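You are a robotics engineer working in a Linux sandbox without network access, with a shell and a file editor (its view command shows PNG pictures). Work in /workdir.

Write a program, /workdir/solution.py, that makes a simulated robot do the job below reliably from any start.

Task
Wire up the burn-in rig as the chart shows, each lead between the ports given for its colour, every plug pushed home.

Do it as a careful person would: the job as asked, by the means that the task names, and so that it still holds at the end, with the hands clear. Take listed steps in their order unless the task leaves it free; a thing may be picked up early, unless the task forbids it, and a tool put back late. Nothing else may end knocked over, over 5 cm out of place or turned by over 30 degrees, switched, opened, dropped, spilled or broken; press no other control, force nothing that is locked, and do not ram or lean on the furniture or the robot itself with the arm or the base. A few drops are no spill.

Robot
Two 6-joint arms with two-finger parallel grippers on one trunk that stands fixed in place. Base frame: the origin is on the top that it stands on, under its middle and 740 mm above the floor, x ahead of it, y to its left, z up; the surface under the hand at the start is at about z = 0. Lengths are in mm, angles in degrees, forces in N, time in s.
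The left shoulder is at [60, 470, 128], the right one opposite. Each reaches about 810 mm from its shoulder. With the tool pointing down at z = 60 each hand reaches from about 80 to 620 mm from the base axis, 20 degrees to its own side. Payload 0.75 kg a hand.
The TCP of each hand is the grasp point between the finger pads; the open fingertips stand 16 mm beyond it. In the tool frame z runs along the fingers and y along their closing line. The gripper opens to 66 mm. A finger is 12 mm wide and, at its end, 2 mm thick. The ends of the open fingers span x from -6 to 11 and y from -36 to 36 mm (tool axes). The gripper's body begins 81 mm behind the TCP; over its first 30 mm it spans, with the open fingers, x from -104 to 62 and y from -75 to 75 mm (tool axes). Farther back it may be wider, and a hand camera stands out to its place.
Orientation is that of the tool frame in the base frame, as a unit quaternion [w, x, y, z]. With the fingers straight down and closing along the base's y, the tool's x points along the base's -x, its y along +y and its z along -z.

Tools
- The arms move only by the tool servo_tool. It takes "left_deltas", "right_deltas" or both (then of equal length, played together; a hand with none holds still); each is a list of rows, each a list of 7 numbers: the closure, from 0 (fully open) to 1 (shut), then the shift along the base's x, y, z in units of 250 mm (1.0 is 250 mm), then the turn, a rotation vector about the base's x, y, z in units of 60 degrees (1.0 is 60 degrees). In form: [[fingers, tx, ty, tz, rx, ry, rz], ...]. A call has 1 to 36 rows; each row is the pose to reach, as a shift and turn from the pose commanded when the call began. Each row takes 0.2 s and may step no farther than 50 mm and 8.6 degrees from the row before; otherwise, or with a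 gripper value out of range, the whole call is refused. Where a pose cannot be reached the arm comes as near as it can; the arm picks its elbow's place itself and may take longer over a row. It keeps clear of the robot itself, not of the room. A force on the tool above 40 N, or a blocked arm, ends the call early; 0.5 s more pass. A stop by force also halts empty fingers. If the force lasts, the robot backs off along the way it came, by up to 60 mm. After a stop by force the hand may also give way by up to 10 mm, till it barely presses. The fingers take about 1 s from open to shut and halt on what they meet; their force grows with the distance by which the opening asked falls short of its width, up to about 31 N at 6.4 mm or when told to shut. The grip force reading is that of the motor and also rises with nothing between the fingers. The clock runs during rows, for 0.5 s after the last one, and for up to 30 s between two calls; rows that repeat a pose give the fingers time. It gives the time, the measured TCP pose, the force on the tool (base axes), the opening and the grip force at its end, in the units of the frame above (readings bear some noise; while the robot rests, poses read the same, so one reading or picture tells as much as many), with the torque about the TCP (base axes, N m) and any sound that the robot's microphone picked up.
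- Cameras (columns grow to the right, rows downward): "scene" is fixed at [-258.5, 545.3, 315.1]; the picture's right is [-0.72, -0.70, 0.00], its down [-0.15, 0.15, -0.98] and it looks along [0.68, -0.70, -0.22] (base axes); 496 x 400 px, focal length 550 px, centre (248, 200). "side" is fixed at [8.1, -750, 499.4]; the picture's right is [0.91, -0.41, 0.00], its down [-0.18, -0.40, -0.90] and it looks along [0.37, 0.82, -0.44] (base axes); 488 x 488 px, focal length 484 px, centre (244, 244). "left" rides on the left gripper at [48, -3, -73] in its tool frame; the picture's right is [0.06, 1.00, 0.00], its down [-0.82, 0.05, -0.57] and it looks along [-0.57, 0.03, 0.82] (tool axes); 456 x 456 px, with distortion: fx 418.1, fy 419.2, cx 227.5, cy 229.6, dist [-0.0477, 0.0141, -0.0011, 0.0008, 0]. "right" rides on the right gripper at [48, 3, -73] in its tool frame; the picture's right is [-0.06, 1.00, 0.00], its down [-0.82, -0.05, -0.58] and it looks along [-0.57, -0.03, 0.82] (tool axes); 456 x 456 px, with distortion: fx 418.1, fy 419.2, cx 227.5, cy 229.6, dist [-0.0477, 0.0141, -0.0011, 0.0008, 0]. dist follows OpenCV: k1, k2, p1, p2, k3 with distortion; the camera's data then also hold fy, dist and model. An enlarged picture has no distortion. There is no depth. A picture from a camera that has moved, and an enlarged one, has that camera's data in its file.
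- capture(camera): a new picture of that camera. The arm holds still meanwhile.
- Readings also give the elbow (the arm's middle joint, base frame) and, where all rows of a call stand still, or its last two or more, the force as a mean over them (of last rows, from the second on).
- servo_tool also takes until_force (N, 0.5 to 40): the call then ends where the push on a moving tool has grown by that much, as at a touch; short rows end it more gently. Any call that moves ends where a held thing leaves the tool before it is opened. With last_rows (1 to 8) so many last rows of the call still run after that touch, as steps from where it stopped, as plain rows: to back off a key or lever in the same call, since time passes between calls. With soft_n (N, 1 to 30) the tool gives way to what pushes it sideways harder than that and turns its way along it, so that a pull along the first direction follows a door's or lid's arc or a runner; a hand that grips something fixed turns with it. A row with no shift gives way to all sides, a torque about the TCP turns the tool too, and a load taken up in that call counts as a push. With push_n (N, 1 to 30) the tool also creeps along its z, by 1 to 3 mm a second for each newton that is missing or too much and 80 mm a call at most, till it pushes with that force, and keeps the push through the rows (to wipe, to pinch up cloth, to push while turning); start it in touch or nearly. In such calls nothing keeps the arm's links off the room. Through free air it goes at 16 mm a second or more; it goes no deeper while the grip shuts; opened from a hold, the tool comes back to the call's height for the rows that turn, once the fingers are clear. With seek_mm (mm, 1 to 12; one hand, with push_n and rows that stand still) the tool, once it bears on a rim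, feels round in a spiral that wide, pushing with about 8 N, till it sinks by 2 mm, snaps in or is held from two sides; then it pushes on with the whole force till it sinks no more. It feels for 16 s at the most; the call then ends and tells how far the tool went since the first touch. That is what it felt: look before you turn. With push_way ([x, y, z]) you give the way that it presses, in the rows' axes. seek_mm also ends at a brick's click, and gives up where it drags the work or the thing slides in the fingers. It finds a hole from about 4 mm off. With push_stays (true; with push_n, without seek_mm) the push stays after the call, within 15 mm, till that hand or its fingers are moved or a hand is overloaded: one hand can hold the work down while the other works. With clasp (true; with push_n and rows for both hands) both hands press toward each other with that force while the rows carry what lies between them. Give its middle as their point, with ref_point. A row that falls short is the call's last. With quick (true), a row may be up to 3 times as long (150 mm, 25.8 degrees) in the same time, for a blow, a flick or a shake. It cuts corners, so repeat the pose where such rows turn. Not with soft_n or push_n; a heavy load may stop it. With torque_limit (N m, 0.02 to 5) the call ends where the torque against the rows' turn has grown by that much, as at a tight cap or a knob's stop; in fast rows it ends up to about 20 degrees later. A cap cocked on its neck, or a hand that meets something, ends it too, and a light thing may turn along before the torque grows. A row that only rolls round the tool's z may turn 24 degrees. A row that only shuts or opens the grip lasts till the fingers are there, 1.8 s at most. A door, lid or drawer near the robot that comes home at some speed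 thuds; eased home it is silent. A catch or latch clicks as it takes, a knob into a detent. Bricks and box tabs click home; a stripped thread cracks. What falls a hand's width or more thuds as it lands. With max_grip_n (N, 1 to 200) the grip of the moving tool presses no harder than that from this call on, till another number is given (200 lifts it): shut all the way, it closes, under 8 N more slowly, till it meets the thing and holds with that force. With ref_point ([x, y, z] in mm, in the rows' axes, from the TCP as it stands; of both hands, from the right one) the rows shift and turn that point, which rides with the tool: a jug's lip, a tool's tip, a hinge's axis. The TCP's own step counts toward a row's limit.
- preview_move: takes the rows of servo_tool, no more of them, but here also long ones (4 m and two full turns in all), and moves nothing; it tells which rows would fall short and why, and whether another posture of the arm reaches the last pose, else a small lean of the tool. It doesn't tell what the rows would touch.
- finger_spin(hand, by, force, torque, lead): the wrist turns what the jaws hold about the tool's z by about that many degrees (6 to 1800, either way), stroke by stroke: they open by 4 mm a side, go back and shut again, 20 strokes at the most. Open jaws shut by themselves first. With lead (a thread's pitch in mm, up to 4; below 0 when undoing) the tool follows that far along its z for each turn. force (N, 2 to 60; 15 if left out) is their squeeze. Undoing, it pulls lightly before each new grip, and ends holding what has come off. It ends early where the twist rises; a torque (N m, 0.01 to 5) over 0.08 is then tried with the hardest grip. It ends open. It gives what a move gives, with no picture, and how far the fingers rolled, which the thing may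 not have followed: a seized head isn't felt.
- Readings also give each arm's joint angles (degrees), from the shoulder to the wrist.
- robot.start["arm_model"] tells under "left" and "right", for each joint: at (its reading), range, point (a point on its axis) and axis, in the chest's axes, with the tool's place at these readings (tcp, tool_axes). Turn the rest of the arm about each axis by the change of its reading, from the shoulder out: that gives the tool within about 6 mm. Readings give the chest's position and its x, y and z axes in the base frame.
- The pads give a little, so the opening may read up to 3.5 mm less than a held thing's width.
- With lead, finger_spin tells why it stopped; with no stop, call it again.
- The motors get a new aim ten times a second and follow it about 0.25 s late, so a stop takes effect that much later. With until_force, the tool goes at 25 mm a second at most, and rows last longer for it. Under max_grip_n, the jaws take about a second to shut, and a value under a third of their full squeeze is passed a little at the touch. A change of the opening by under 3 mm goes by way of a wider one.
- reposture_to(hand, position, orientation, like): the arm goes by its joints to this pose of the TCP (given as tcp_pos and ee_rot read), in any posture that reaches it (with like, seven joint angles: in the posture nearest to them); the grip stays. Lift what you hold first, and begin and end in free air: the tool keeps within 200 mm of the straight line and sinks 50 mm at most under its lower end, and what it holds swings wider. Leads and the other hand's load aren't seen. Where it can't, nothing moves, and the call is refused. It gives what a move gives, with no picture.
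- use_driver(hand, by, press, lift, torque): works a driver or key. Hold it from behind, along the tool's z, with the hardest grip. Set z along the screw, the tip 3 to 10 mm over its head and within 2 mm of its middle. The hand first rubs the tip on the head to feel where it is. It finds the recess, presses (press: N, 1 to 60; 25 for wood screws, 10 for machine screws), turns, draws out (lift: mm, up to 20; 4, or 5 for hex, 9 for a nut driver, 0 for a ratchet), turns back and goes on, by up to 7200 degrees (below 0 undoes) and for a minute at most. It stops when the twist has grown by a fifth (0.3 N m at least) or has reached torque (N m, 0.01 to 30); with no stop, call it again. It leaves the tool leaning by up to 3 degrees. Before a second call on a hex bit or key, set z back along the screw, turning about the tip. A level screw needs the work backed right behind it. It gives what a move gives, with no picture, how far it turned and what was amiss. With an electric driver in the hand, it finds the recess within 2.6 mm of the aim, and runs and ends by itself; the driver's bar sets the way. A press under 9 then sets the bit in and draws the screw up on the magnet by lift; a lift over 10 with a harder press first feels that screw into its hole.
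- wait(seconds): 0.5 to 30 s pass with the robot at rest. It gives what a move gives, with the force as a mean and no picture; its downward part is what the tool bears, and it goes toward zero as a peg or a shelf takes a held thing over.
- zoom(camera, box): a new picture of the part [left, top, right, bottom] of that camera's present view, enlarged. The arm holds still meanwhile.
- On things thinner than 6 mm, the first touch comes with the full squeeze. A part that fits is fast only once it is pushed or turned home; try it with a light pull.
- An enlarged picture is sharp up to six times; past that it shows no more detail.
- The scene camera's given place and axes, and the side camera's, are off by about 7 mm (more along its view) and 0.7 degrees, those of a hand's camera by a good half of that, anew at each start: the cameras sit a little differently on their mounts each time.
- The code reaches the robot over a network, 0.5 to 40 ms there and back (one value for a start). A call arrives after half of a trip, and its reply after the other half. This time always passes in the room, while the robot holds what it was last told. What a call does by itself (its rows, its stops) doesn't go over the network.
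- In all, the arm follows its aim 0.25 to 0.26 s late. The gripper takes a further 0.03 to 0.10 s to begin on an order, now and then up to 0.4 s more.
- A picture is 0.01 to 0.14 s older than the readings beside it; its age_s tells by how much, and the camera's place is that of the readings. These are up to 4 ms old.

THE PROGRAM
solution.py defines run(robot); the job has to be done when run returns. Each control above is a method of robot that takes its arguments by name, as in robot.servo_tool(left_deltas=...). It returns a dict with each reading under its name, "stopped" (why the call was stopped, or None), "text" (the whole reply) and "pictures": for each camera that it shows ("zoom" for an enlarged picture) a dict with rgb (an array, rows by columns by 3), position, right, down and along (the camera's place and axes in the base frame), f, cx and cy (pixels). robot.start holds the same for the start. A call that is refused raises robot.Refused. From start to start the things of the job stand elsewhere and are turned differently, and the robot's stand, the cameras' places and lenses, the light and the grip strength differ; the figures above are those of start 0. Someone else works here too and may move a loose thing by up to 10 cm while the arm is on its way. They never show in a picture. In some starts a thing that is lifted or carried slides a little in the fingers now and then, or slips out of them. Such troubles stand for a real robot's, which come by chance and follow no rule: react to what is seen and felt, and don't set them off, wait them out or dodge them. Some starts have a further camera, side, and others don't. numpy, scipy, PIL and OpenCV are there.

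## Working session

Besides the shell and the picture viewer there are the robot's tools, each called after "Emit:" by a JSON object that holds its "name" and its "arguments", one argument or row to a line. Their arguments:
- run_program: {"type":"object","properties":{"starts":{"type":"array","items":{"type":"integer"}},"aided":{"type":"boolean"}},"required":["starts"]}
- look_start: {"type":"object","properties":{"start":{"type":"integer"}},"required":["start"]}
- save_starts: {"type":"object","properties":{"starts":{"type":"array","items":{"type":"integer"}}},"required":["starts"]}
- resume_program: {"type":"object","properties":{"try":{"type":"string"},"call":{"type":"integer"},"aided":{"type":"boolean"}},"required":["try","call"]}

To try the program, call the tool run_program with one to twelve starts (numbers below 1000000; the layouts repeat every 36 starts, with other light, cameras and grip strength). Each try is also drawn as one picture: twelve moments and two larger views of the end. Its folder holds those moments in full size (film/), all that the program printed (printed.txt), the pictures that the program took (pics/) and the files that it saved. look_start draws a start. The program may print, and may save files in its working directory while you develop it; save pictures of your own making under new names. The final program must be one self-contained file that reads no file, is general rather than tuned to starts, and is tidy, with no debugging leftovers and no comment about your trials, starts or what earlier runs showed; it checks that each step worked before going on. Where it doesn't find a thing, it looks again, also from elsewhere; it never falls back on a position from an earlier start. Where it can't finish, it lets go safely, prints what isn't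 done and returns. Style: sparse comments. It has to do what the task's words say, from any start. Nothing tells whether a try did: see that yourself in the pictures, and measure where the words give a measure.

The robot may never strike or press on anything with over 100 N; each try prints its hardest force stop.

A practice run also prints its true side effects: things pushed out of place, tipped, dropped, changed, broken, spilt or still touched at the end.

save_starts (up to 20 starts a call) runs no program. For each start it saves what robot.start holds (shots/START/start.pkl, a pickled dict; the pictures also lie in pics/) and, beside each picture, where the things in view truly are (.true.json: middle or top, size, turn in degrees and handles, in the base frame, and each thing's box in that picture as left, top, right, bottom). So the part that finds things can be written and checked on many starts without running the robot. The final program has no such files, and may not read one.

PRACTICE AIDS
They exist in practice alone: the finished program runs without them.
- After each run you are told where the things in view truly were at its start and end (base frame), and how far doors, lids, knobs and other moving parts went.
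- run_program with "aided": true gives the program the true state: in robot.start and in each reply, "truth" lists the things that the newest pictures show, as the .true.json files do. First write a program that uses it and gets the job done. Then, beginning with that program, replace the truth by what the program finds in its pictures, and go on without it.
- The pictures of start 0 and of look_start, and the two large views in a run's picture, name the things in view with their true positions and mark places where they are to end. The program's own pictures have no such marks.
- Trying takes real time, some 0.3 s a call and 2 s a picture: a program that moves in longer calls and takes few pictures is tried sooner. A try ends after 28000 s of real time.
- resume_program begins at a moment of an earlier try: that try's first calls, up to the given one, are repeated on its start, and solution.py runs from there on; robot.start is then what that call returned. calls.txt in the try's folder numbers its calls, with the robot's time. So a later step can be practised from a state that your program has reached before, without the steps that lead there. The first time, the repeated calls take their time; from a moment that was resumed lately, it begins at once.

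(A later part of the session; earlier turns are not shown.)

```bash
        if plug.match < 0.45:
            return None
        held.T = inverse(view.hand) @ plug.T
        return view

    def push(self, arm, held, mouth):
        """Put the tip in the mouth of a port and press until the plug snaps home. Says whether it did."""
        def hand_at(x):
            return moved(mouth, x * X) @ inverse(held.T)

        def tip():
            return carry(arm.hand @ held.T, held.tip * X) - mouth[:3, 3]

        for _ in range(5):
            arm.arrive(hand_at(-held.tip - 2), X)
            if abs(tip()[1:]).max() < 0.6:
                break
        arm.snapped = False
        arm.move(hand_at(4 - held.tip), speed=10, learn=False)
        for force in (3, 6, 9, 12, 15):
            before = tip()[0]
            if arm.snapped and before > held.tip - 0.5:
                break
            arm.press(hand_at(min(before - held.tip + 4, 2)), force * X)
            if tip()[0] - before < 0.5 and (arm.snapped or before < 1 and force > 3):
                break
        return arm.snapped

    def plug_in(self, arm, held, port):
        """Says whether the plug is now home; if not, it is still in the hand."""
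        def hand_at(x, z=0):
            return moved(socket(port), [x, 0, z]) @ inverse(held.T)

        mark = next(m for m in MARKS if m.name == port)
        arm.travel(hand_at(-45, CARRY_Z - PORT_Z), speed=120, above=CARRY_Z - 5)
        arm.move(hand_at(-held.tip - 24), hand_at(-held.tip - 14), speed=60, hold=1)
        for offset in ((0, 0, 0), (0, 0, 0.9), (0, 0, -0.9), (0, 1, 0), (0, -1, 0)):
            view = self.in_hand(arm, held)
            if view is None or headroom(hand_at(0), arm.gap, 0) < 0 or arm.posture(hand_at(3), elbow=25) is None:
                break
            mouth = moved(socket(port), offset)
            uv, score = mark.find(view, 10)
            if score > 0.7:
                steps = view.px(mark.place + mark.axes) - view.px(mark.place)
                mouth = moved(mouth, np.linalg.solve(steps.T, uv - view.px(mark.place)) @ mark.axes)
            if self.push(arm, held, mouth):
                self.bench.put(held.at(socket(port)), port)
                self.let_go(arm)
                return True
            arm.move(hand_at(-held.tip - 14), speed=30, hold=1)
        arm.move(moved(arm.hand, [-15, 0, 25]), speed=60)
        return False

    def let_go(self, arm):
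        """Ease off, open the fingers a little and draw them back."""
        if arm.closure == 1:
            arm.send([moved(arm.command, between(arm.command, arm.aim(arm.q, np.zeros(6))) * s) for s in (0.5, 1)])
            arm.grip(arm.gap + 9)
        T = arm.hand
        if T[2, 3] < 70:
            arm.move(moved(T, -16 * T[:3, 2]), above(T), speed=70)

    def lay_down(self, arm, held, port):
        """Lay the plug in a clear place, from where an arm can take it to its port. One on edge is tipped over."""
        rolls = (0,) if abs(held.T[1, 1]) > 0.7 else (54, 126)
        for plug in self.bench.places(held, port):
            poses = [plug.shifted(np.array([0, 0, 0, roll, 0, 0])) @ inverse(held.T) for roll in rolls]
            poses = [moved(T, Z * max(1.5, 1.5 - headroom(T, arm.gap + 9))) for T in poses]
            poses = [T for T in poses if T[2, 3] < 35 and arm.reaches(T, moved(T, CARRY_Z * Z))]
            if poses and all(self.direct_arm(plug.at(moved(plug.T, [8, y, 0])), port) for y in (-15, 15)):
                break
        else:
            raise Trouble(f'there is no place to lay the {held.colour} plug')
        arm.travel(moved(poses[0], (CARRY_Z - 5) * Z), speed=120, above=CARRY_Z - 5)
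        arm.move(moved(poses[0], 13 * Z), speed=90)
        arm.move(poses[0], speed=30)
        self.bench.put(plug)
        self.let_go(arm)

    def tug(self, near, plug):
        """Draw the plug out to a clearer place by its own cable."""
        arms = sorted(self.arms, key=lambda a: a is not near)
        for (place, heading, shift), arm, tilt, flip in product(self.bench.tugs(plug), arms, (3, 18), (0, 180)):
            pinch = Grasp(place, (heading + 90) % 180 - 90 + flip, tilt, -0.5, 15)
            end = moved(pinch.T, shift + 3 * Z)
            if takes(arm, pinch) and arm.reaches(end, above(end)) and headroom(end, pinch.gap) > 0:
                break
        else:
            raise Trouble(f'there is no way to get at the {plug.colour} plug')
        self.use(arm)
        arm.closure = 1 - pinch.gap / GAP
        arm.travel(above(pinch.T))
        self.descend(arm, pinch.T)
        arm.grip(0)
        if not 0.5 < arm.gap < 3.3:
            raise Trouble(f'the fingers closed to {arm.gap} mm on the {plug.colour} cable')
        arm.move(moved(pinch.T, 3 * Z), end, speed=45)
        self.let_go(arm)
        self.survey()

    def check(self, ports):
        """Look at these ports; a plug that has worked loose in one is put in again. Says whether all were home."""
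        for arm in sorted(self.arms, key=lambda a: a not in self.out):
            for port in (p for p in ports if self.nearest(socket(p)[:3, 3])[0] is arm):
                colour = next(c for c in COLOURS if port in CHART[c])
                home, y = Plug(colour, PORTS[port][0], socket(port)), PORTS[port][1]
                views = self.sweep(arm, [(-25, y, 190, 15, -30 * arm.sign), (-15, y, 190, 42, 10 * arm.sign)], seated=True)
                guesses = [home.T, *(moved(home.T, [-4, 0, 0, 0, -pitch, yaw]) for pitch in (0, 9) for yaw in (0, -15, 15))]
                fits = [home.at(T).fitted(views, [3, 2, 2, 3, 6, 8]) for T in guesses]
                plug = max(fits, key=lambda p: p.match + 0.05 * (p is fits[0]))
                self.bench.seated.pop(port, None)
                if plug.match > 0.5 and plug.T[0, 3] > -1.3 and norm(plug.tail[1:] - home.tail[1:]) < 4:
                    self.bench.seated[port] = home
                elif plug.match > 0.5:
                    self.bench.loose.append(plug)
                    self.handle(arm, plug, port, Clutter(views, plug.middle, self.bench.plugs()))
                    return False
        return all(port in self.bench.seated for port in ports)

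    def search(self, attempt):
        """Look for plugs that are unaccounted for: in their ports, from elsewhere, and at each lump of their colour."""
        if self.check([port for port in PORTS if port not in self.bench.seated]) or not self.bench.missing():
            return
        views = self.survey([(0, 0, 0, 0, 0), (45, -40, -50, 20, 15), (-70, 70, 40, 0, -20)][attempt % 3])
        for colour in self.bench.missing():
            for place in blobs(views, colour, [-200, 10], 460)[:3]:
                if colour in self.bench.missing():
                    self.close_ups(self.nearest(place)[0], place, 60 * (attempt % 3 - 1))

    def recover(self):
        """Put down whatever a hand still holds."""
        self.surveyed = False
        for arm in self.arms:
            if arm.closure == 1 and arm.gap > 0.5 and headroom(arm.hand, arm.gap) > 8:
                T = moved(arm.hand, min(-70 - arm.hand[0, 3], 0) * X)
                with suppress(Trouble, self.robot.Refused):
                    arm.move(T, moved(T, (6 - headroom(T, arm.gap + 9)) * Z), speed=50)
            with suppress(Trouble, self.robot.Refused):
                self.let_go(arm)

    def run(self):
        """Says whether every plug was seen to be home in the end."""
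        self.begin()
        searches = 0
        for _ in range(90):
            try:
                if self.bench.loose or not self.bench.courses and not self.surveyed:
                    self.step()
                elif self.bench.missing() and searches < 9:
                    searches += 1
                    self.search(searches - 1)
                elif self.check(list(filter(self.bench.seated.get, PORTS))):
                    return not self.bench.missing()
            except Moved:
                continue
            except (Trouble, self.robot.Refused) as trouble:
                print('Trying again:', trouble)
                self.recover()
        return False


def run(robot):
    job, done = Job(robot), False
    try:
        done = job.run()
        job.use(None)
    except (Trouble, robot.Refused) as trouble:
        print('Stopped:', trouble)
        job.recover()
    if not done:
        todo = [f'{colour} lead to {port}' for colour in COLOURS for port in job.bench.open_ports(colour)]
        print('Not done:', ', '.join(todo) or 'the last check of the plugs')


E
python3 - <<'E'
s=open('/workdir/src/a_head.py').read()
s=s.replace('from functools import','from contextlib import suppress\nfrom functools import').replace('PORT_Z, RIG_TOP = 24.0, 46.1','PORT_Z, RIG_TOP, CARRY_Z = 24.0, 46.1, 65.0')
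open('/workdir/src/a_head.py','w').write(s)
s=open('/workdir/src/f_bench.py').read()
s=s.replace('found.append((cost, course[k], heading, shift, outcome))','found.append((cost, course[k], heading, shift))').replace('pinch, heading, shift, outcome','where to pinch, its heading, the pull')
open('/workdir/src/f_bench.py','w').write(s)
E
cat > dev/x_log.py <<'E'
import pickle, time, traceback
np.set_printoptions(linewidth=200, suppress=True, precision=1)
_N = [0]; _T0 = time.time(); _CLK = [0]; _JOB = []
def keep(tag, view=None, **kw):
    if view is not None:
        kw.update({k: view.__dict__[k] for k in ('size', 'f', 'c', 'dist', 'T', 'hand', 'q', 'reported')}, rgb=view.rgb.astype(np.uint8))
    with open('log.pkl', 'ab') as f: pickle.dump(dict(tag=tag, **kw), f)
def say(*a):
    with open('say.txt', 'a') as f: _print(f'[{_CLK[0]:.0f}s v{_N[0] - 1}]', *a, file=f)
_print = print
def print(*a): _print(*a); say('!!', *a)
def show(p): return f"{p.colour} {p.kind} {p.middle.round(1).tolist()} y{p.yaw:.0f} r{np.degrees(np.arctan2(p.T[2,1],p.T[2,2])):.0f} p{np.degrees(np.arcsin(p.T[2,0])):.0f} m{p.match:.2f} f{p.fill:.2f}"
def brief(p): return f"{p.colour[:3]}{p.kind[-1]}({p.middle[0]:.0f},{p.middle[1]:.0f},{p.yaw:.0f}{',EDGE' * bool(p.on_edge)}{f',m{p.match:.2f}' * bool(p.match < .7)})"
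def gshow(g): return g and f"tilt {g.tilt} yaw {g.yaw:.0f} low {g.low:.1f} gap {g.gap} run {g.run} back {g.back} cost {g.cost:.1f} harm {g.harm:.1f}"
def dump(ps): return [(p.colour, p.kind, p.T) for p in ps]
def hook(cls, name, before=None, after=None):
    f = getattr(cls, name, None)
    if f is None: return
    def g(self, *a, **k):
        if before: before(self, *a, **k)
        try: r = f(self, *a, **k)
        except Moved:
            if name in ('inspect', 'pick'): say('!! moved in', name)
            raise
        if after: after(self, r, *a, **k)
        return r
    setattr(cls, name, g)
def _look(self, v, *a, **k):
    v.n = _N[0]; keep('view', v, n=_N[0], gap=self.gap, side=self.side, seated=dump(_JOB[0].bench.seated.values())); _N[0] += 1
hook(Job, '__init__', after=lambda s, r, *a: _JOB.append(s))
hook(Arm, 'look', after=_look)
def _sent(self, r, *a, **k):
    _CLK[0] = self.reply['clock']
    extra = [t for t in self.reply['text'].split('\n') if t and not t.startswith(('left', 'right', 'chest', 'clock', 'truth'))]
    if extra or self.reply['stopped']: say('  text', self.reply['stopped'], extra)
    if norm(self.force) > 30: say('  force', self.force)
    if time.time() - _T0 > 4500: raise SystemExit('too long')
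hook(Arm, 'send', after=_sent)
hook(Arm, 'find_fingers', after=lambda s, r, *a: r or say('!! fingers', r))
hook(Arm, 'grip', after=lambda s, r, gap, **k: gap or say('  grip', s.gap, 'low', carry(s.hand, [TIP_BACK, 0, TIP_Z])[2].round(1)))
_H = [None, None]
hook(Arm, 'press', after=lambda s, r, T, F: say('  press', norm(F), between(socket(_H[1]), s.hand @ _H[0].T), s.force))
def _arms(s): keep('arms', arms=[{k: v for k, v in a.__dict__.items() if k not in ('robot', 'reply')} for a in s.arms])
hook(Job, 'begin', after=lambda s, r: (say('begin', s.arms[0].x[:3]), _arms(s)))
def _surv(s, r, *a):
    say('survey', *map(brief, s.bench.loose), *(['!! missing', s.bench.missing()] if s.bench.missing() else []))
    keep('survey', n=_N[0] - 1, views=[v.n for v in r], loose=dump(s.bench.loose), seated=dict(zip(s.bench.seated, dump(s.bench.seated.values()))), courses=s.bench.courses, above=s.bench.above)
hook(Job, 'survey', after=_surv)
hook(Clutter, '__init__', after=lambda s, r, views, *a: setattr(s, 'views', views))
def _handle(s, arm, plug, port, c):
    say('HANDLE', arm.side, show(plug), port, f'trap {s.bench.trapped(plug):.1f} real {time.time() - _T0:.0f}')
    keep('clutter', n=_N[0] - 1, views=[v.n for v in c.views], points=c.points, colours=c.colours, plugs=dump(c.plugs), target=c.plugs.index(plug))
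hook(Job, 'handle', before=_handle)
hook(Job, 'inspect')
hook(Job, 'pick', before=lambda s, arm, plug, port, g: say('  pick', gshow(g)))
hook(Job, 'descend', after=lambda s, r, arm, T, *a: say('  down', T[:3, 3], between(T, arm.hand), arm.force))
def _inh0(s, arm, held): _H[0] = held; held.was = held.T
def _inh(s, r, arm, held):
    d = between(np.eye(4), inverse(held.was) @ held.T)
    say('  in hand', d, '!! unsure' * (r is None), '!! slid' * bool(norm(d[:3]) > 3))
    keep('inhand', n=_N[0] - 1, colour=held.colour, kind=held.kind, before=held.was, after=held.T)
hook(Job, 'in_hand', before=_inh0, after=_inh)
def _pin(s, arm, held, port): _H[:] = held, port
hook(Job, 'push', after=lambda s, r, *a: r or say('  !! push failed'))
hook(Job, 'plug_in', before=_pin, after=lambda s, r, arm, held, port: say('  SEATED' if r else '  !! NOT SEATED', port, len(s.bench.seated)))
hook(Job, 'lay_down', after=lambda s, r, *a: say('  LAY', brief(s.bench.loose[-1]), f'crowding {s.bench.crowding(s.bench.loose[-1], s.bench.loose[-1]):.1f}'))
hook(Job, 'tug', before=lambda s, arm, plug, *a: say('  TUG'))
hook(Job, 'check', before=lambda s, ports: say('check', len(ports)), after=lambda s, r, *a: say('checked', r))
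hook(Job, 'search', before=lambda s, k: say('!! search', k))
_run = run
def run(robot):
    try: _run(robot)
    except SystemExit: say('!! too long')
    except BaseException:
        say('!!', traceback.format_exc()); raise
    say('END real', round(time.time() - _T0))
E
dev/mk.sh dev/x_log.py; cd dev; sed -i 's/B.next_move(dict.fromkeys(PORTS,0))/B.next_move(lambda *m: J.direct_arm(*m) is not None, dict.fromkeys(PORTS,0))/; s/B=Bench();/B=Bench(); J=Job.__new__(Job); J.arms=arms;/' q4.py; python3 q4.py
```

```text
3 [] [365, 358, 372, 370, 362, 355] set() 8.4 3.0 3.5
     red152 red16 gre-214(1.8) gre-26 yel-76 yel110 bla253(1.2) bla194 blu-171 blu68 whi-118 whi-256
4 [] [365, 358, 383, 370, 361, 356] set() 8.3 2.7 3.8
     bla253 bla194 gre-214 gre-26 red152(0.9) red16 yel-76 yel110 blu68(1.4) blu-171(1.5) whi-118 whi-256
5 [] [351, 359, 376, 371, 360, 356] set() 8.5 2.9 3.6
     bla253 bla194 whi-118 whi-256 gre-214 gre-26 red152(2.0) red16 yel-76(3.3) yel110 blu-171 blu68
6 [] [366, 358, 376, 369, 359, 355] {('red', 'green'), ('yellow', 'black')} 9.8 2.7 3.2
     blu68 blu-171 whi-256 whi-118 gre-26 gre-214 yel-76 yel110 bla253(1.3) bla194(1.7) red152(3.9) red16(0.7)
9 [] [345, 358, 377, 369, 362, 356] {('red', 'blue')} 8.7 2.9 4.0
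     bla253 bla194 red152 red16 yel-76(1.7) yel110 blu-171 blu68 gre-214 gre-26 whi-118 whi-256
10 [] [366, 359, 367, 369, 361, 357] {('red', 'blue')} 8.1 2.8 3.5
     bla253 bla194 red152 red16 blu68 blu-171 yel-76(3.8) yel110 gre-26(0.7) gre-214 whi-118 whi-256
12 [] [365, 360, 376, 373, 360, 356] {('green', 'red')} 8.7 3.0 3.5
     bla253 bla194 gre-26 gre-214 red152(2.9) red16 yel-76(2.5) yel110(4.6) blu-171 blu68 whi-118 whi-256
13 [] [363, 357, 367, 370, 362, 355] {('green', 'red'), ('green', 'black')} 9.4 2.8 3.7
     gre-26 gre-214 yel-76 yel110 bla253 bla194(1.4) red152(1.5) red16(0.9) blu68(0.5) blu-171 whi-118 whi-256
14 [] [365, 359, 378, 369, 363, 357] set() 7.8 2.3 3.2
     bla253 bla194 blu-171 blu68 gre-214 gre-26 red152 red16 yel-76(1.8) yel110 whi-118 whi-256
15 [] [364, 359, 375, 371, 363, 355] {('white', 'blue')} 7.1 2.7 3.8
     bla253 bla194 red152 red16 gre-214(2.5) gre-26(0.8) yel-76(0.7) yel110 whi-256 whi-118 blu-171(0.9) blu68
18 [] [365, 360, 365, 370, 360, 356] {('red', 'blue')} 11.0 3.9 4.5
     bla253 bla194 gre-214 gre-26 red152(1.9) red16(2.4) yel-76(1.2) yel110 blu-171(0.9) blu68 whi-118 whi-256
20 [] [364, 359, 377, 372, 361, 357] {('red', 'blue'), ('yellow', 'black')} 11.3 3.9 4.7
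     gre-214 gre-26 red152(1.9) red16 yel-76 yel110 bla253 bla194(2.4) blu68 blu-171 whi-118 whi-256
```

```bash
cd /workdir && ls . src dev && wc -l src/*.py && cat src/a_head.py src/b_view.py src/c_arm.py
```

```text
.:
__pycache__
dev
old
pics
runs
shots
solution.py
src
start0
v

dev:
__pycache__
ba0.pkl
ba0.py
cam.py
core.py
g1.py
kin.py
l1.py
ld.py
m.py
mk.sh
mont.py
mont2.py
obs.pkl
obs2.pkl
p1.py
p2.py
p3.py
plot.py
q1.py
q2.py
q3.py
q4.py
rig.py
sv.py
t1.py
t2.py
t3.py
t4.py
t5.py
t6.py
t7.py
t8.py
vis.py
x1.py
x2.py
x3.py
x4.py
x5.py
x_common.py
x_log.py

src:
a_head.py
b_view.py
c_arm.py
d_plug.py
e_clutter.py
f_bench.py
g_job.py
  141 src/a_head.py
  255 src/b_view.py
  289 src/c_arm.py
  185 src/d_plug.py
  118 src/e_clutter.py
  229 src/f_bench.py
  406 src/g_job.py
 1623 total
"""Wire up the burn-in rig.

All places are in the rig's frame: x into its front face, y to the left, z up from the bench, in mm and degrees.
Each arm calibrates itself against the rig's ports and lettering.
"""
from contextlib import suppress
from functools import cached_property
from itertools import combinations, permutations, product

import cv2
import numpy as np
from scipy import ndimage
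from scipy.linalg import block_diag
from scipy.optimize import least_squares
from scipy.sparse import coo_matrix
from scipy.sparse.csgraph import connected_components, dijkstra
from scipy.spatial import KDTree
from scipy.spatial.transform import Rotation

CHART = {
    'black': ('SUPPLY OUT', 'HUB DC'),
    'red': ('HUB 1', 'DOCK A IN'),
    'yellow': ('HUB 2', 'DOCK B IN'),
    'blue': ('HUB 3', 'LOGGER USB'),
    'green': ('LOGGER A', 'DOCK A SENSE'),
    'white': ('LOGGER B', 'DOCK B SENSE'),
}
# port: kind, y, and the width, y and z of its label
PORTS = {
    'SUPPLY OUT': ('dc', 252.9, 14.3, 253.0, 38.0),
    'HUB DC': ('dc', 194.0, 9.2, 193.9, 38.07),
    'HUB 1': ('usb-a', 152.0, 2.8, 152.45, 38.0),
    'HUB 2': ('usb-a', 110.0, 3.9, 110.15, 38.13),
    'HUB 3': ('usb-a', 68.0, 3.9, 68.15, 37.97),
    'DOCK A IN': ('usb-c', 16.0, 6.9, 15.9, 38.03),
    'DOCK A SENSE': ('jack', -26.1, 22.6, -26.3, 38.04),
    'DOCK B IN': ('usb-c', -76.2, 6.9, -76.3, 38.03),
    'DOCK B SENSE': ('jack', -118.3, 22.6, -118.5, 38.04),
    'LOGGER USB': ('usb-c', -171.4, 14.0, -171.5, 38.1),
    'LOGGER A': ('jack', -213.5, 5.0, -213.55, 37.92),
    'LOGGER B': ('jack', -255.55, 4.2, -255.6, 38.0),
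}
PORT_Z, RIG_TOP, CARRY_Z = 24.0, 46.1, 65.0
HOLES = {'dc': (6.3, 6.3), 'usb-a': (13.0, 5.3), 'usb-c': (9.4, 3.7), 'jack': (4.4, 4.4)}
# plug: length, width, height and corner radius of its body, length of its metal tip
PLUGS = {'dc': (28, 12, 11, 3.8, 10), 'usb-a': (30, 17, 10, 2.1, 9), 'usb-c': (26, 13, 9, 2.25, 6.5),
         'jack': (27, 11, 10, 3.5, 14)}
# length of the boot behind a plug; radius and length of a cable
BOOT, CABLE, LEAD = 12.0, 1.75, 370.0
# box: grey of its case, grey of its print
SHADES = {'SUPPLY': (30, 140), 'HUB': (90, 15), 'DOCK A': (135, 15), 'DOCK B': (135, 15), 'LOGGER': (40, 140)}
# lettering on the lids: box, text, x, y, width, height
LIDS = [
    ('SUPPLY', 'SUPPLY', 10.3, 252.35, 46.5, 8.3), ('SUPPLY', '12V 3A', 26.3, 252.95, 22, 5),
    ('HUB', 'HUB', 10.3, 130.85, 25.5, 8.2), ('HUB', 'PELWISKET', 58.6, 130.7, 38.5, 5),
    ('DOCK A', 'DOCK', 10.35, -0.1, 35.5, 8.2), ('DOCK A', 'A', 10.55, -23.55, 7.6, 8.2),
    ('DOCK B', 'DOCK', 10.4, -92.25, 35.5, 8.2), ('DOCK B', 'B', 10.35, -115.9, 7, 8.2),
    ('LOGGER', 'LOGGER', 10.4, -213.9, 51, 8.3),
]
COLOURS = list(CHART)
X, Y, Z = np.eye(3)
GAP = 66.0
# the edge of a fingertip in the hand's frame, and how fast the finger widens and thickens from there
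TIP_Z, TIP_FRONT, TIP_BACK = 16.0, -1.8, 8.7
WIDENING, THICKENING = 0.19, 0.47


class Trouble(Exception):
    """A step did not work out."""


class Moved(Trouble):
    """A plug is no longer where it was seen."""


def turn(v):
    return cv2.Rodrigues(np.radians(np.asarray(v, float)))[0]


def turn_of(R):
    return np.degrees(Rotation.from_matrix(R).as_rotvec())


def norm(v):
    return np.linalg.norm(v, axis=-1)


def unit(v):
    return v / np.maximum(norm(v), 1e-9)[..., None]


def pose(p=(0, 0, 0), R=np.eye(3)):
    T = np.eye(4)
    T[:3, :3], T[:3, 3] = R, p
    return T


def inverse(T):
    return pose(-T[:3, :3].T @ T[:3, 3], T[:3, :3].T)


def carry(T, P):
    return np.asarray(P, float) @ T[:3, :3].T + T[:3, 3]


def moved(T, d):
    return pose(T[:3, 3] + d[:3], turn(d[3:]) @ T[:3, :3] if len(d) > 3 else T[:3, :3])


def between(A, B):
    return np.r_[B[:3, 3] - A[:3, 3], turn_of(B[:3, :3] @ A[:3, :3].T)]


def attitude(tilt, yaw=0.0):
    """The hand pointing down, its fingers swung forward by tilt."""
    return turn(Z * yaw) @ turn(Y * (180 - tilt))


def wrap(angle):
    return (angle + 180) % 360 - 180


def peak(a, b, c):
    return 0.5 * (a - c) / np.minimum(a - 2 * b + c, -1e-9)


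def ramp(x, low, high):
    return np.clip((x - low) / (high - low), 0, 1)


def lattice(*axes):
    return np.stack(np.meshgrid(*axes, indexing='ij'), -1).astype(float)


MAT = lattice(np.arange(-300, -25, 4), np.arange(-400, 270, 4), [0]).reshape(-1, 3)


def socket(port):
    return pose([0, PORTS[port][1], PORT_Z])


class View:
    """A picture with the pose T of its camera."""

    def __init__(self, picture):
        self.rgb = picture['rgb'].astype(np.float32)
        self.grey = cv2.GaussianBlur(self.rgb[..., :2].mean(2), (0, 0), 0.6)
        self.size = np.array(self.grey.shape[::-1])
        self.f = np.array([picture['f'], picture.get('fy', picture['f'])])
        self.c = np.array([picture['cx'], picture['cy']]) - 0.5
        self.dist = np.array(picture.get('dist', np.zeros(5)), float)
        axes = np.array([picture['right'], picture['down'], picture['along']]).T
        self.reported = pose(picture['position'], Rotation.from_matrix(axes).as_matrix())
        self.T = self.reported
        self.fingers = self.hidden = np.zeros(self.grey.shape, bool)

    def px(self, P, T=None):
        T = self.T if T is None else T
        c = (np.asarray(P, float) - T[:3, 3]) @ T[:3, :3]
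        z = np.maximum(c[..., 2], 1)
        x, y = np.clip(c[..., 0] / z, -2, 2), np.clip(c[..., 1] / z, -2, 2)
        k1, k2, p1, p2 = self.dist[:4]
        r = x * x + y * y
        g = 1 + k1 * r + k2 * r * r + 2 * (p1 * y + p2 * x)
        return np.stack([x * g + p2 * r, y * g + p1 * r], -1) * self.f + self.c

    def shows(self, uv):
        k = np.rint(uv).astype(int)
        inside = ((k >= 1) & (k < self.size - 1)).all(-1)
        k = np.clip(k, 0, self.size - 1)
        return inside & ~self.hidden[k[..., 1], k[..., 0]]

    def merit(self, P):
        """How well it shows some points on the bench: the nearer and the steeper, the better."""
        ray = self.T[:3, 3] - P
        return self.shows(self.px(P)) * 300 * ray[..., 2] / norm(ray) ** 2

    def covered(self, P, margin=0):
        """The pixels behind the convex hull of some points."""
        mask = np.zeros(self.grey.shape, np.uint8)
        hull = cv2.convexHull(np.rint(self.px(P)).astype(np.int32))
        cv2.fillConvexPoly(mask, hull, 1)
        cv2.polylines(mask, [hull], True, 1, 1 + 2 * int(margin))
        return mask > 0

    def finger(self, side, gap, margin=0):
        points = [[x, side * (gap / 2 + y), TIP_Z - d] for d in (0, 70) for y in (0, 0.4 + THICKENING * d)
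                  for x in (TIP_FRONT - WIDENING * d, TIP_BACK + WIDENING * d)]
        return self.covered(carry(self.hand, points), margin)

    def hide_fingers(self, gap):
        self.fingers = self.hidden = self.finger(-1, gap, 5) | self.finger(1, gap, 5)

    def hide_only_pads(self, gap):
        pads = [lattice((-25, TIP_BACK + 1), side * (gap / 2 + np.array([0.6, 2])), (0, TIP_Z)) for side in (-1, 1)]
        self.hidden = np.any([self.covered(carry(self.hand, pad.reshape(-1, 3))) for pad in pads], 0)

    @cached_property
    def balanced(self):
        """The picture in units of the mat's grey."""
        uv = self.px(MAT)
        uv = uv[self.shows(uv) & (sample(self.fingers.astype(np.float32), uv) == 0)]
        seen = sample(self.rgb, uv) if len(uv) > 30 else self.rgb[~self.fingers]
        grey = seen[np.ptp(seen, axis=1) <= np.percentile(np.ptp(seen, axis=1), 70)]
        return self.rgb / np.maximum(np.percentile(grey, 60, axis=0), 10).astype(np.float32)

    @cached_property
    def paints(self):
        """For each lead, how much each pixel looks like it."""
        image = cv2.GaussianBlur(self.balanced, (0, 0), 0.7)
        r, g, b = cv2.split(image)
        top, low = image.max(2), image.min(2)
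        tint = (top - low) / (top + 0.3)
        mat = ((tint < 0.1) & (abs(g - 1) < 0.4) & ~self.hidden).astype(np.float32)
        light = (cv2.blur(g * mat, (91, 91)) + 0.02) / (cv2.blur(mat, (91, 91)) + 0.02)

        def over(p, q):
            return (p - q) / (p + q + 0.3)

        paints = {'black': ramp(top / light, 0.6, 0.4) * ramp(tint, 0.3, 0.2),
                  'red': ramp(over(r, g), 0.17, 0.35) * ramp(over(r, g) - over(g, b), -0.05, 0.1),
                  'yellow': ramp(over(g, b), 0.23, 0.43) * ramp(over(r, g), -0.08, 0),
                  'blue': ramp(over(b, g), 0.08, 0.24),
                  'green': ramp(over(g, np.maximum(r, b)), 0.05, 0.2),
                  'white': ramp(low / light, 1.15, 1.45) * ramp(tint, 0.27, 0.19)}
        return {colour: paint * ~self.hidden for colour, paint in paints.items()}

    @cached_property
    def bare(self):
        """How much each pixel shows no lead at all."""
        return (1 - np.max(list(self.paints.values()), 0)) * ~self.hidden

    def contrast(self, colour):
        """A picture that falls off at the outline of a plug of this colour."""
        if colour == 'black':
            return -np.log(cv2.GaussianBlur(self.grey, (0, 0), 0.8) + 8)
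        if colour == 'white':
            return 1.5 * cv2.GaussianBlur(self.balanced.min(2), (0, 0), 0.8)
        return self.paints[colour]


def sample(image, uv):
    uv = np.asarray(uv, np.float32)
    flat = uv.reshape(-1, 2)
    sheet = np.resize(flat, (len(flat) // 1000 + 1, 1000, 2))
    values = cv2.remap(image, sheet, None, cv2.INTER_LINEAR, borderMode=cv2.BORDER_REPLICATE)
    return values.reshape(-1, *image.shape[2:])[:len(flat)].reshape(uv.shape[:-1] + image.shape[2:])


class Mark:
    """A flat pattern at a known place on the rig."""

    def __init__(self, name, place, down, size, art, ground, margin):
        self.name, self.place, self.axes = name, np.array(place, float), np.array([-Y, down])
        self.size, self.art = np.array(size, float), art.astype(np.float32)
        self.ground, self.margin = ground, margin

    def template(self, scale, blur=0.9):
        n = 2 * np.ceil((self.size / 2 + self.margin) * scale).astype(int) + 1
        shape = np.array(self.art.shape[::-1])
        k = self.size * scale * 3 / shape
        art = cv2.GaussianBlur(self.art, (0, 0), max(0.3, 0.4 / k[0]), sigmaY=max(0.3, 0.4 / k[1]))
        shift = (n * 3 - 1) / 2 - k * (shape - 1) / 2
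        art = cv2.warpAffine(art, np.c_[np.diag(k), shift], tuple(n * 3), borderValue=self.ground)
        return cv2.GaussianBlur(cv2.resize(art, tuple(n), interpolation=cv2.INTER_AREA), (0, 0), blur)

    def find(self, view, reach):
        """Its pixel and how well it matches there, within reach pixels of where it is expected."""
        at = view.px(self.place)
        scale = norm(view.px(self.place + self.axes) - at)
        if not view.shows(at) or (scale * self.size).min() < 2.5 or (scale * self.size).max() > 400:
            return None, 0.0
        template = self.template(scale)
        n = np.array(template.shape[::-1]) // 2 + reach
        grid = np.dstack(np.meshgrid(np.arange(-n[0], n[0] + 1), np.arange(-n[1], n[1] + 1))) / scale
        score = cv2.matchTemplate(sample(view.grey, view.px(self.place + grid @ self.axes)), template,
                                  cv2.TM_CCOEFF_NORMED)
        j, i = np.unravel_index(score.argmax(), score.shape)
        if min(i, j) == 0 or max(i, j) == 2 * reach:
            return None, 0.0
        shift = (np.array([i + peak(*score[j, i - 1:i + 2]), j + peak(*score[j - 1:j + 2, i])]) - reach) / scale
        corners = shift + (self.size / 2 + self.margin) * [[1, 1], [1, -1], [-1, 1], [-1, -1]]
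        if not view.shows(view.px(self.place + corners @ self.axes)).all():
            return None, 0.0
        return view.px(self.place + shift @ self.axes), float(score[j, i])


def lettering(text, case, ink):
    sheet = np.zeros((200, 130 * len(text) + 60), np.uint8)
    cv2.putText(sheet, text, (30, 150), cv2.FONT_HERSHEY_SIMPLEX, 5, 255, 24)
    x, y, w, h = cv2.boundingRect(sheet)
    return case + (ink - case) * (sheet[y:y + h, x:x + w] / 255)


def rig_marks():
    marks = []
    for port, (kind, y, width, label_y, label_z) in PORTS.items():
        box, text = port.rsplit(' ', 1)
        case, ink = SHADES[box]
        w, h = HOLES[kind]
        a, b = np.meshgrid(*(np.linspace(-1, 1, 160) * (s / 2 + 0.6) for s in (w, h)))
        out = np.hypot(a, b) - w / 2 if w == h else np.maximum(abs(a) - w / 2, abs(b) - h / 2)
        art = np.where(out < 0, 12, np.where(out < 0.61, 95, case))
        marks.append(Mark(port, (0, y, PORT_Z), -Z, (w + 1.2, h + 1.2), art, case, 2.0))
        marks.append(Mark(port + ' label', (0.37, label_y, label_z), -Z, (width, 6.1),
                          lettering(text, case, ink), case, 2.0))
    for box, text, x, y, w, h in LIDS:
        marks.append(Mark('lid', (x, y, RIG_TOP), -X, (w, h), lettering(text, *SHADES[box]), SHADES[box][0], 2.5))
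    marks.append(Mark('display', (47.8, -213.6, RIG_TOP), -X, (92, 30), np.zeros((60, 184)), 1, 5.0))
    return marks


MARKS = rig_marks()


def locate(view, reaches):
    """Fit the camera's pose to the marks. Gives the marks that agree and the information matrix of the fit."""
    slack = np.array([20, 20, 20, 5, 5, 5.0])
    for reach in reaches:
        found = [(m, *m.find(view, reach)) for m in MARKS]
        found = [(m, uv) for m, uv, score in found if score > 0.7]
        if len(found) < 4:
            return [], None
        places, pixels = np.array([m.place for m, _ in found]), np.array([uv for _, uv in found])

        def misfit(d):
            return np.r_[(view.px(places, moved(view.T, d)) - pixels).ravel(), d / slack]

        fit = least_squares(misfit, np.zeros(6), loss='soft_l1', max_nfev=25)
        fit = least_squares(misfit, fit.x, loss='cauchy', f_scale=0.5, max_nfev=25)
        view.T = moved(view.T, fit.x)
    good = norm(view.px(places) - pixels) < 1.2
    at = view.px(places[good])
    J = np.array([(view.px(places[good], moved(view.T, d)) - at).ravel() for d in np.eye(6) * 0.01]) / 0.01
    return [m for (m, _), ok in zip(found, good) if ok], J @ J.T / 0.15 ** 2 + np.diag(slack ** -2)


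def search_rig(view):
    """Find the rig by the names on its lids, with nothing known but the camera's reported pose."""
    guesses = []
    across, ahead = np.meshgrid(240 - np.arange(481.0), 180 - np.arange(361.0))
    grain = np.random.default_rng(0).random(across.shape, np.float32) * 3
    eye, along = view.reported[:3, 3], view.reported[:3, 2]
< truncated lines 416-463 >
...d, 2], back + [-35 * inward, 12], [0, -1])])
            front, back = points[:, :2] / (points[:, 2:] + 1e-12)
        corners += [front, back]
    return np.array(corners)


def finger_points(gap, depths):
    """Points along the outer edges of both fingers, in the hand's frame."""
    return np.array([[x, side * (gap / 2 + THICKENING * d), TIP_Z - d] for side in (-1, 1) for d in depths
                     for x in (TIP_FRONT - WIDENING * d, TIP_BACK + WIDENING * d)])


BULK = np.vstack([lattice((-104, -50, 0, 62), (-75, -25, 25, 75), (-81, -111)).reshape(-1, 3),
                  lattice([66], (-30, 0, 30), [-60])[0, :, 0], lattice([82], (-30, 0, 30), [-80])[0, :, 0]])


def skyline(P):
    """How high the rig, the units on its docks and the chart behind it stand under some points."""
    x, y = P[..., 0], P[..., 1]
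    return np.maximum(np.select([x > 16, x > -3], [64, RIG_TOP + 1]) * (abs(y) < 295), (x - 95) * 4)


def headroom(T, gap, margin=8):
    """How far a hand at this pose is above the bench and the rig; its body and camera keep a margin."""
    fingers, bulk = carry(T, finger_points(gap, range(0, 90, 6))), carry(T, BULK)
    plugs = 30 * (bulk[:, 0] > -50)
    return min((fingers[:, 2] - skyline(fingers)).min(), (bulk[:, 2] - np.maximum(skyline(bulk), plugs)).min() - margin)


class Arm:
    """One arm: its kinematics, its calibration against the rig, and moves that allow for joint friction."""

    JOINTS = [0, 1, 3, 4, 5, 6]
    # spread of the unknowns: base pose, camera mount, joint zeros, joint gains
    SPREAD = np.r_[300, 300, 6, 0.5, 0.5, 15, 3, 3, 3, 0.4, 0.4, 0.4, 1, 0.7, 0.7, 2, 2, 2, [0.005] * 6]
    # why the arm trails its command: offset of the commanded pose, joint friction, sag, and a rest that drifts
    LAG = np.r_[[0] * 6, 0.17, 0.97, 0.46, 0.19, 0.24, 0.26, 0.28, 0.13, 0.3, [0] * 6]
    LAG_SPREAD = np.r_[2, 2, 3, 1.2, 1, 0.3, 0.04, 0.15, 0.08, 0.05, 0.06, 0.05, 0.05, 0.05, 0.3, [0.05] * 6]
    STIFFNESS = np.array([1.7, 4.5, 4.5, 2, 3, 2])

    def __init__(self, robot, side):
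        self.robot, self.side, self.sign = robot, side, 1 if side == 'left' else -1
        start = robot.start
        model = start['arm_model'][side]
        chest = pose(start['chest position'], np.array(start['chest axes']).T)
        self.home = np.array(model['at'])[self.JOINTS]
        self.limits = np.array(model['range'])[self.JOINTS]
        self.points = carry(chest, model['point'])[self.JOINTS]
        axes = np.array(model['axis'])[self.JOINTS] @ chest[:3, :3].T
        self.axes = axes / norm(axes)[:, None]
        self.tool = pose(carry(chest, model['tcp']),
                         Rotation.from_matrix(chest[:3, :3] @ np.array(model['tool_axes']).T).as_matrix())
        self.closure, self.snapped = 0.0, False
        self.read(start)
        self.command = moved(self.reported, 8 * Z)
        self.lag, self.lag_spread = self.LAG.copy(), np.diag(self.LAG_SPREAD ** 2)
        self.mount = inverse(self.reported) @ View(start['pictures'][side]).reported
        self.camera_in_hand = self.mount
        self.fixes, self.x = [], np.zeros(len(self.SPREAD))

    def chain(self, q):
        """The TCP's pose in the base frame and its Jacobian."""
        T, axes, points = np.eye(4), [], []
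        for axis, point, angle in zip(self.axes, self.points, q - self.home):
            axes.append(T[:3, :3] @ axis)
            points.append(carry(T, point))
            R = turn(axis * angle)
            T = T @ pose(point - R @ point, R)
        T = T @ self.tool
        return T, np.r_[np.radians(np.cross(axes, T[:3, 3] - points)).T, np.transpose(axes)]

    def camera(self, q):
        """The camera's calibrated pose, with its Jacobians for the joints and for the calibration."""
        x, q0 = self.x, q - self.home
        T, J = self.chain(q + x[12:18] + x[18:] * q0)
        B = turn(x[3:6])
        T = pose(x[:3], B) @ T
        C = T @ moved(self.mount, x[6:12])
        spin = B @ J[3:]
        J = np.r_[B @ J[:3] + np.radians(np.cross(spin.T, C[:3, 3] - T[:3, 3])).T, spin]
        base = np.eye(6)
        base[:3, 3:] = np.radians(np.cross(np.eye(3), C[:3, 3] - x[:3])).T
        return C, J, np.c_[base, np.kron(np.eye(2), T[:3, :3]), J, J * q0]

    def hand_at(self, q):
        C, J, _ = self.camera(q)
        H = C @ inverse(self.camera_in_hand)
        return H, np.r_[J[:3] + np.radians(np.cross(J[3:].T, H[:3, 3] - C[:3, 3])).T, J[3:]]

    @property
    def base(self):
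        return pose(self.x[:3], turn(self.x[3:6]))

    @property
    def hand(self):
        return self.hand_at(self.q)[0]

    def solve(self, T, q, model=None):
        """Joint angles near q for a pose, and what is left of the distance."""
        q, weight = np.array(q, float), np.array([1, 1, 1, 4, 4, 4.0])
        for _ in range(30):
            now, J = (model or self.hand_at)(q)
            miss, J = between(now, T) * weight, J * weight[:, None]
            if norm(miss) < 0.005:
                break
            step = np.linalg.solve(J.T @ J + 1e-3 * np.eye(6), J.T @ miss)
            q += step * min(1, 20 / abs(step).max())
        return q, norm(miss)

    def posture(self, T, elbow=36):
        """Joint angles for a pose, or None if it is not comfortably within reach."""
        wrist = carry(inverse(self.base) @ T @ inverse(self.tool), self.points[4])
        if norm(wrist - self.points[1]) > 615 or norm(carry(inverse(self.base), T[:3, 3])) < 180:
            return None
        facing = np.degrees(np.arctan2(-T[0, 1], T[1, 1]))
        q, miss = self.solve(T, [50, 15, 95, 0, 70, 50 + self.sign * facing])
        q[5] = wrap(q[5])
        inside = (q > self.limits[:, 0] + 5).all() and (q < self.limits[:, 1] - 5).all()
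        return q if miss < 0.1 and inside and elbow < q[2] < 160 and q[4] > 15 and abs(q[3]) < 100 else None

    def reaches(self, *poses):
        return all(self.posture(T) is not None for T in poses)

    def read(self, reply):
        self.reply = reply
        w, *v = reply[self.side + '_ee_rot']
        self.reported = pose(reply[self.side + '_tcp_pos'], Rotation.from_quat([*v, w]).as_matrix())
        self.q = self.solve(self.reported, np.array(reply[self.side + '_joint angles'])[self.JOINTS], self.chain)[0]
        self.gap = reply[self.side + '_finger_gap']

    @property
    def force(self):
        return turn(self.x[3:6]) @ self.reply.get(self.side + '_mean force', self.reply[self.side + '_ft_force'])

    def calibrate(self, view, information):
        spread = np.linalg.inv(information) + np.diag([0.2, 0.2, 0.2, 0.05, 0.05, 0.05]) ** 2
        if not self.fixes:
            base = view.T @ inverse(view.reported)
            self.x[:6] = between(np.eye(4), base)
        self.fixes.append((view.q, view.T, np.linalg.cholesky(np.linalg.inv(spread)).T))
        for _ in range(4 if len(self.fixes) < 6 else 1):
            H, g = np.diag(self.SPREAD ** -2), -self.x / self.SPREAD ** 2
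            for q, T, W in self.fixes[-80:]:
                C, _, G = self.camera(q)
                A, r = W @ G, W @ between(C, T)
                weight = 1 / (1 + r @ r / 60) if len(self.fixes) > 8 else 1
                H, g = H + weight * A.T @ A, g + weight * A.T @ r
            self.x = self.x + np.linalg.solve(H, g)

    def view(self, picture):
        view = View(picture)
        view.q = self.solve(view.reported @ inverse(self.mount), self.q, self.chain)[0]
        view.T = self.camera(view.q)[0]
        view.hand = view.T @ inverse(self.camera_in_hand)
        view.hide_fingers(self.gap)
        return view

    def look(self, picture=None):
        """A picture from the hand's camera, which also refines the calibration where it shows the rig."""
        view = self.view(picture or self.robot.capture(camera=self.side)['pictures'][self.side])
        if self.fixes:
            view.marks, information = locate(view, (30, 5, 3) if len(self.fixes) < 5 else (6, 3))
        else:
            view.marks, information = search_rig(view)
        if len(view.marks) >= 5:
            self.calibrate(view, information)
        view.T = self.camera(view.q)[0]
        view.hand = view.T @ inverse(self.camera_in_hand)
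        return view

    def vantage(self, place, distance, lean, yaw):
        """The pose of the hand whose camera sees a place from this direction, or None if it cannot go there."""
        R = attitude(lean - 27, yaw)
        T = pose(place - distance * attitude(lean, yaw)[:, 2] - R @ self.camera_in_hand[:3, 3], R)
        return T if headroom(T, GAP) > 30 and self.reaches(T) else None

    def find_fingers(self, views):
        """Place the camera on the hand by the open fingertips in its pictures."""
        pixels = finger_corners(views)
        tips = np.array([[x, y, TIP_Z] for y in (-GAP / 2, GAP / 2) for x in (TIP_FRONT, TIP_BACK)])
        guess = moved(self.mount, np.r_[0, 0, 0, self.x[9:12]])
        fit = least_squares(lambda d: np.r_[(views[0].px(tips, moved(guess, d)) - pixels).ravel() / 0.5,
                                            d / [6, 6, 6, 0.3, 0.3, 0.3]], np.zeros(6))
        if abs(fit.fun).max() > 4:
            return False
        self.camera_in_hand = moved(guess, fit.x)
        return True

    def send(self, poses, **options):
        rows = [[float(self.closure), *(between(self.command, T) / [250, 250, 250, 60, 60, 60]).tolist()]
                for T in poses]
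        self.read(self.robot.servo_tool(**{self.side + '_deltas': rows}, **options))
        self.command = poses[-1]
        self.snapped |= 'snap' in self.reply['text']
        if self.reply['stopped'] or 'push_n' in options:
            self.command = self.aim(self.q, np.zeros(6))
            self.lag_spread[:6, :6] += np.diag([10, 10, 10, 2, 2, 2]) ** 2

    def lag_terms(self, q, way):
        T, J = self.chain(q)
        lever = np.degrees(J[2] - 100 * np.radians(np.cross(J[3:].T, T[:3, 2])[:, 2])) / 100
        return np.c_[-np.linalg.pinv(J) @ block_diag(np.eye(3), T[:3, :3]), np.diag(way),
                     np.diag(lever)[:, [1, 2, 4]], np.eye(6)]

    def aim(self, q, way):
        """The pose to command for the joints to come to rest at q, sliding in the given ways."""
        return self.chain(q + self.lag_terms(q, way) @ self.lag)[0]

    def follow(self, path, hold=0, learn=True, **options):
        """Run through joint angles, and learn from where the arm ends up."""
        steps = np.diff([self.q, *path], axis=0)
        ways = np.tanh(steps / 0.03)
        aims = [self.aim(q, way) for q, way in zip(path, ways)]
        self.send(aims + aims[-1:] * hold, **options)
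        if self.reply['stopped'] or not learn:
            return
        P, H, miss = self.lag_spread, self.lag_terms(path[-1], ways[-1]), path[-1] - self.q
        kept = np.r_[[1] * 15, [np.exp(-0.05 - abs(steps.sum(0)).max() / 20)] * 6]
        P = P * np.outer(kept, kept) + np.diag((1 - kept ** 2) * 0.12 ** 2)
        miss, self.lag = miss + H @ (self.lag * (1 - kept)), self.lag * kept
        noise = 0.1 + min(0.15, 0.05 * abs(steps[-1]).max()) + self.LAG[6:12] * np.exp(-abs(steps[-2:].sum(0)) / 0.08)
        S = H @ P @ H.T + np.diag(noise ** 2)
        if miss @ np.linalg.solve(S, miss) > 60:
            P[:6, :6] += np.diag([10, 10, 10, 2, 2, 2]) ** 2
            S = H @ P @ H.T + np.diag(noise ** 2)
        gain = np.linalg.solve(S, H @ P).T
        self.lag, self.lag_spread = self.lag + gain @ miss, P - gain @ H @ P
        self.command = pose(self.command[:3, 3] + self.lag[:3], self.command[:3, :3] @ turn(self.lag[3:6]))
        self.lag[:6] = 0

    def line(self, A, B, q, speed):
        d = between(A, B)
        n = int(np.ceil(max(norm(d[:3]) / (0.2 * speed), norm(d[3:]) / 6, 0.5)))
        path = []
        for k in range(1, n + 1):
            q, miss = self.solve(moved(A, d * k / n), q)
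            if miss > 0.5:
                raise Trouble('out of reach')
            path.append(q)
        return path

    def play(self, path, hold=0, **options):
        for k in range(0, len(path), 30):
            self.follow(np.array(path[k:k + 30]), hold=hold if k + 30 >= len(path) else 0, **options)
            if self.reply['stopped']:
                raise Trouble(f'the {self.side} arm was stopped: {self.reply["stopped"]}')

    def move(self, *poses, speed=150, **options):
        """Go in straight lines through poses of the hand."""
        path = [self.q]
        for A, B in zip([self.hand, *poses], poses):
            path += self.line(A, B, path[-1], speed)
        self.play(path[1:], **options)

    def travel(self, T, speed=190, above=45):
        """Go to a pose by the joints, well above the bench and the rig on the way."""
        goal = self.posture(T, elbow=25)
        if goal is None:
            raise Trouble('out of reach')
        shares = np.linspace(0, 1, 25)
        path = self.q + (goal - self.q) * shares[:, None]
        poses = [self.hand_at(q)[0] for q in path]
        room = np.array([headroom(P, max(self.gap, GAP * (1 - self.closure)), -20) for P in poses])
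        wanted = np.minimum(above, np.minimum(room[0] + 150 * shares, room[-1] + 150 * (1 - shares)))
        lifts = (np.maximum(wanted - room, 0)[:, None] - 200 * abs(shares - shares[:, None])).max(0)
        path = [self.q, *(self.solve(moved(P, Z * up), q)[0] for P, q, up in zip(poses, path, lifts)), goal]
        poses = [self.hand_at(q)[0] for q in path]
        steps = np.array([between(A, B) for A, B in zip(poses, poses[1:])])
        times = np.r_[0, np.cumsum(np.max([norm(steps[:, :3]) / (0.2 * speed), norm(steps[:, 3:]) / 6,
                                           abs(np.diff(path, axis=0)).max(1) / 12], 0) + 1e-6)]
        ticks = np.cumsum([0.5, *[1] * int(times[-1]), 0.5, 0.2])
        self.play(np.transpose([np.interp(ticks / ticks[-1] * times[-1], times, q) for q in np.transpose(path)]), hold=1)

    def arrive(self, T, way, run=4.0):
        """Come to a pose with a short run-up along way, so that every joint slides in from a known side."""
        q = self.solve(T, self.q)[0]
        d = q - self.solve(moved(T, -run * way), q)[0]
        d = np.sign(d) * np.maximum(abs(d), [0.2, 0.35, 0.35, 0.4, 0.4, 0.4])
        lead_in = self.line(self.hand, self.hand_at(q - 1.15 * d)[0], self.q, 50)
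        self.play([*lead_in, *(q - d * np.array([1.15, 0.55, 0.2, 0])[:, None])])
        return between(self.hand, T)

    def press(self, T, force):
        """Aim at a pose and lean on whatever is in the way with a further force."""
        q = self.solve(T, self.q)[0]
        give = np.degrees(self.hand_at(q)[1][:3]).T @ force / 1000 / self.STIFFNESS
        way = np.tanh((q - self.solve(moved(T, -unit(force)), q)[0]) / 0.03)
        goal = between(self.command, self.aim(q + give, way))
        self.send([moved(self.command, goal * share) for share in (0.35, 0.7, 1, 1)])

    def grip(self, gap, rows=1, **options):
        self.closure = float(np.clip(1 - gap / GAP, 0, 1))
        self.send([self.command] * rows, **options)
```

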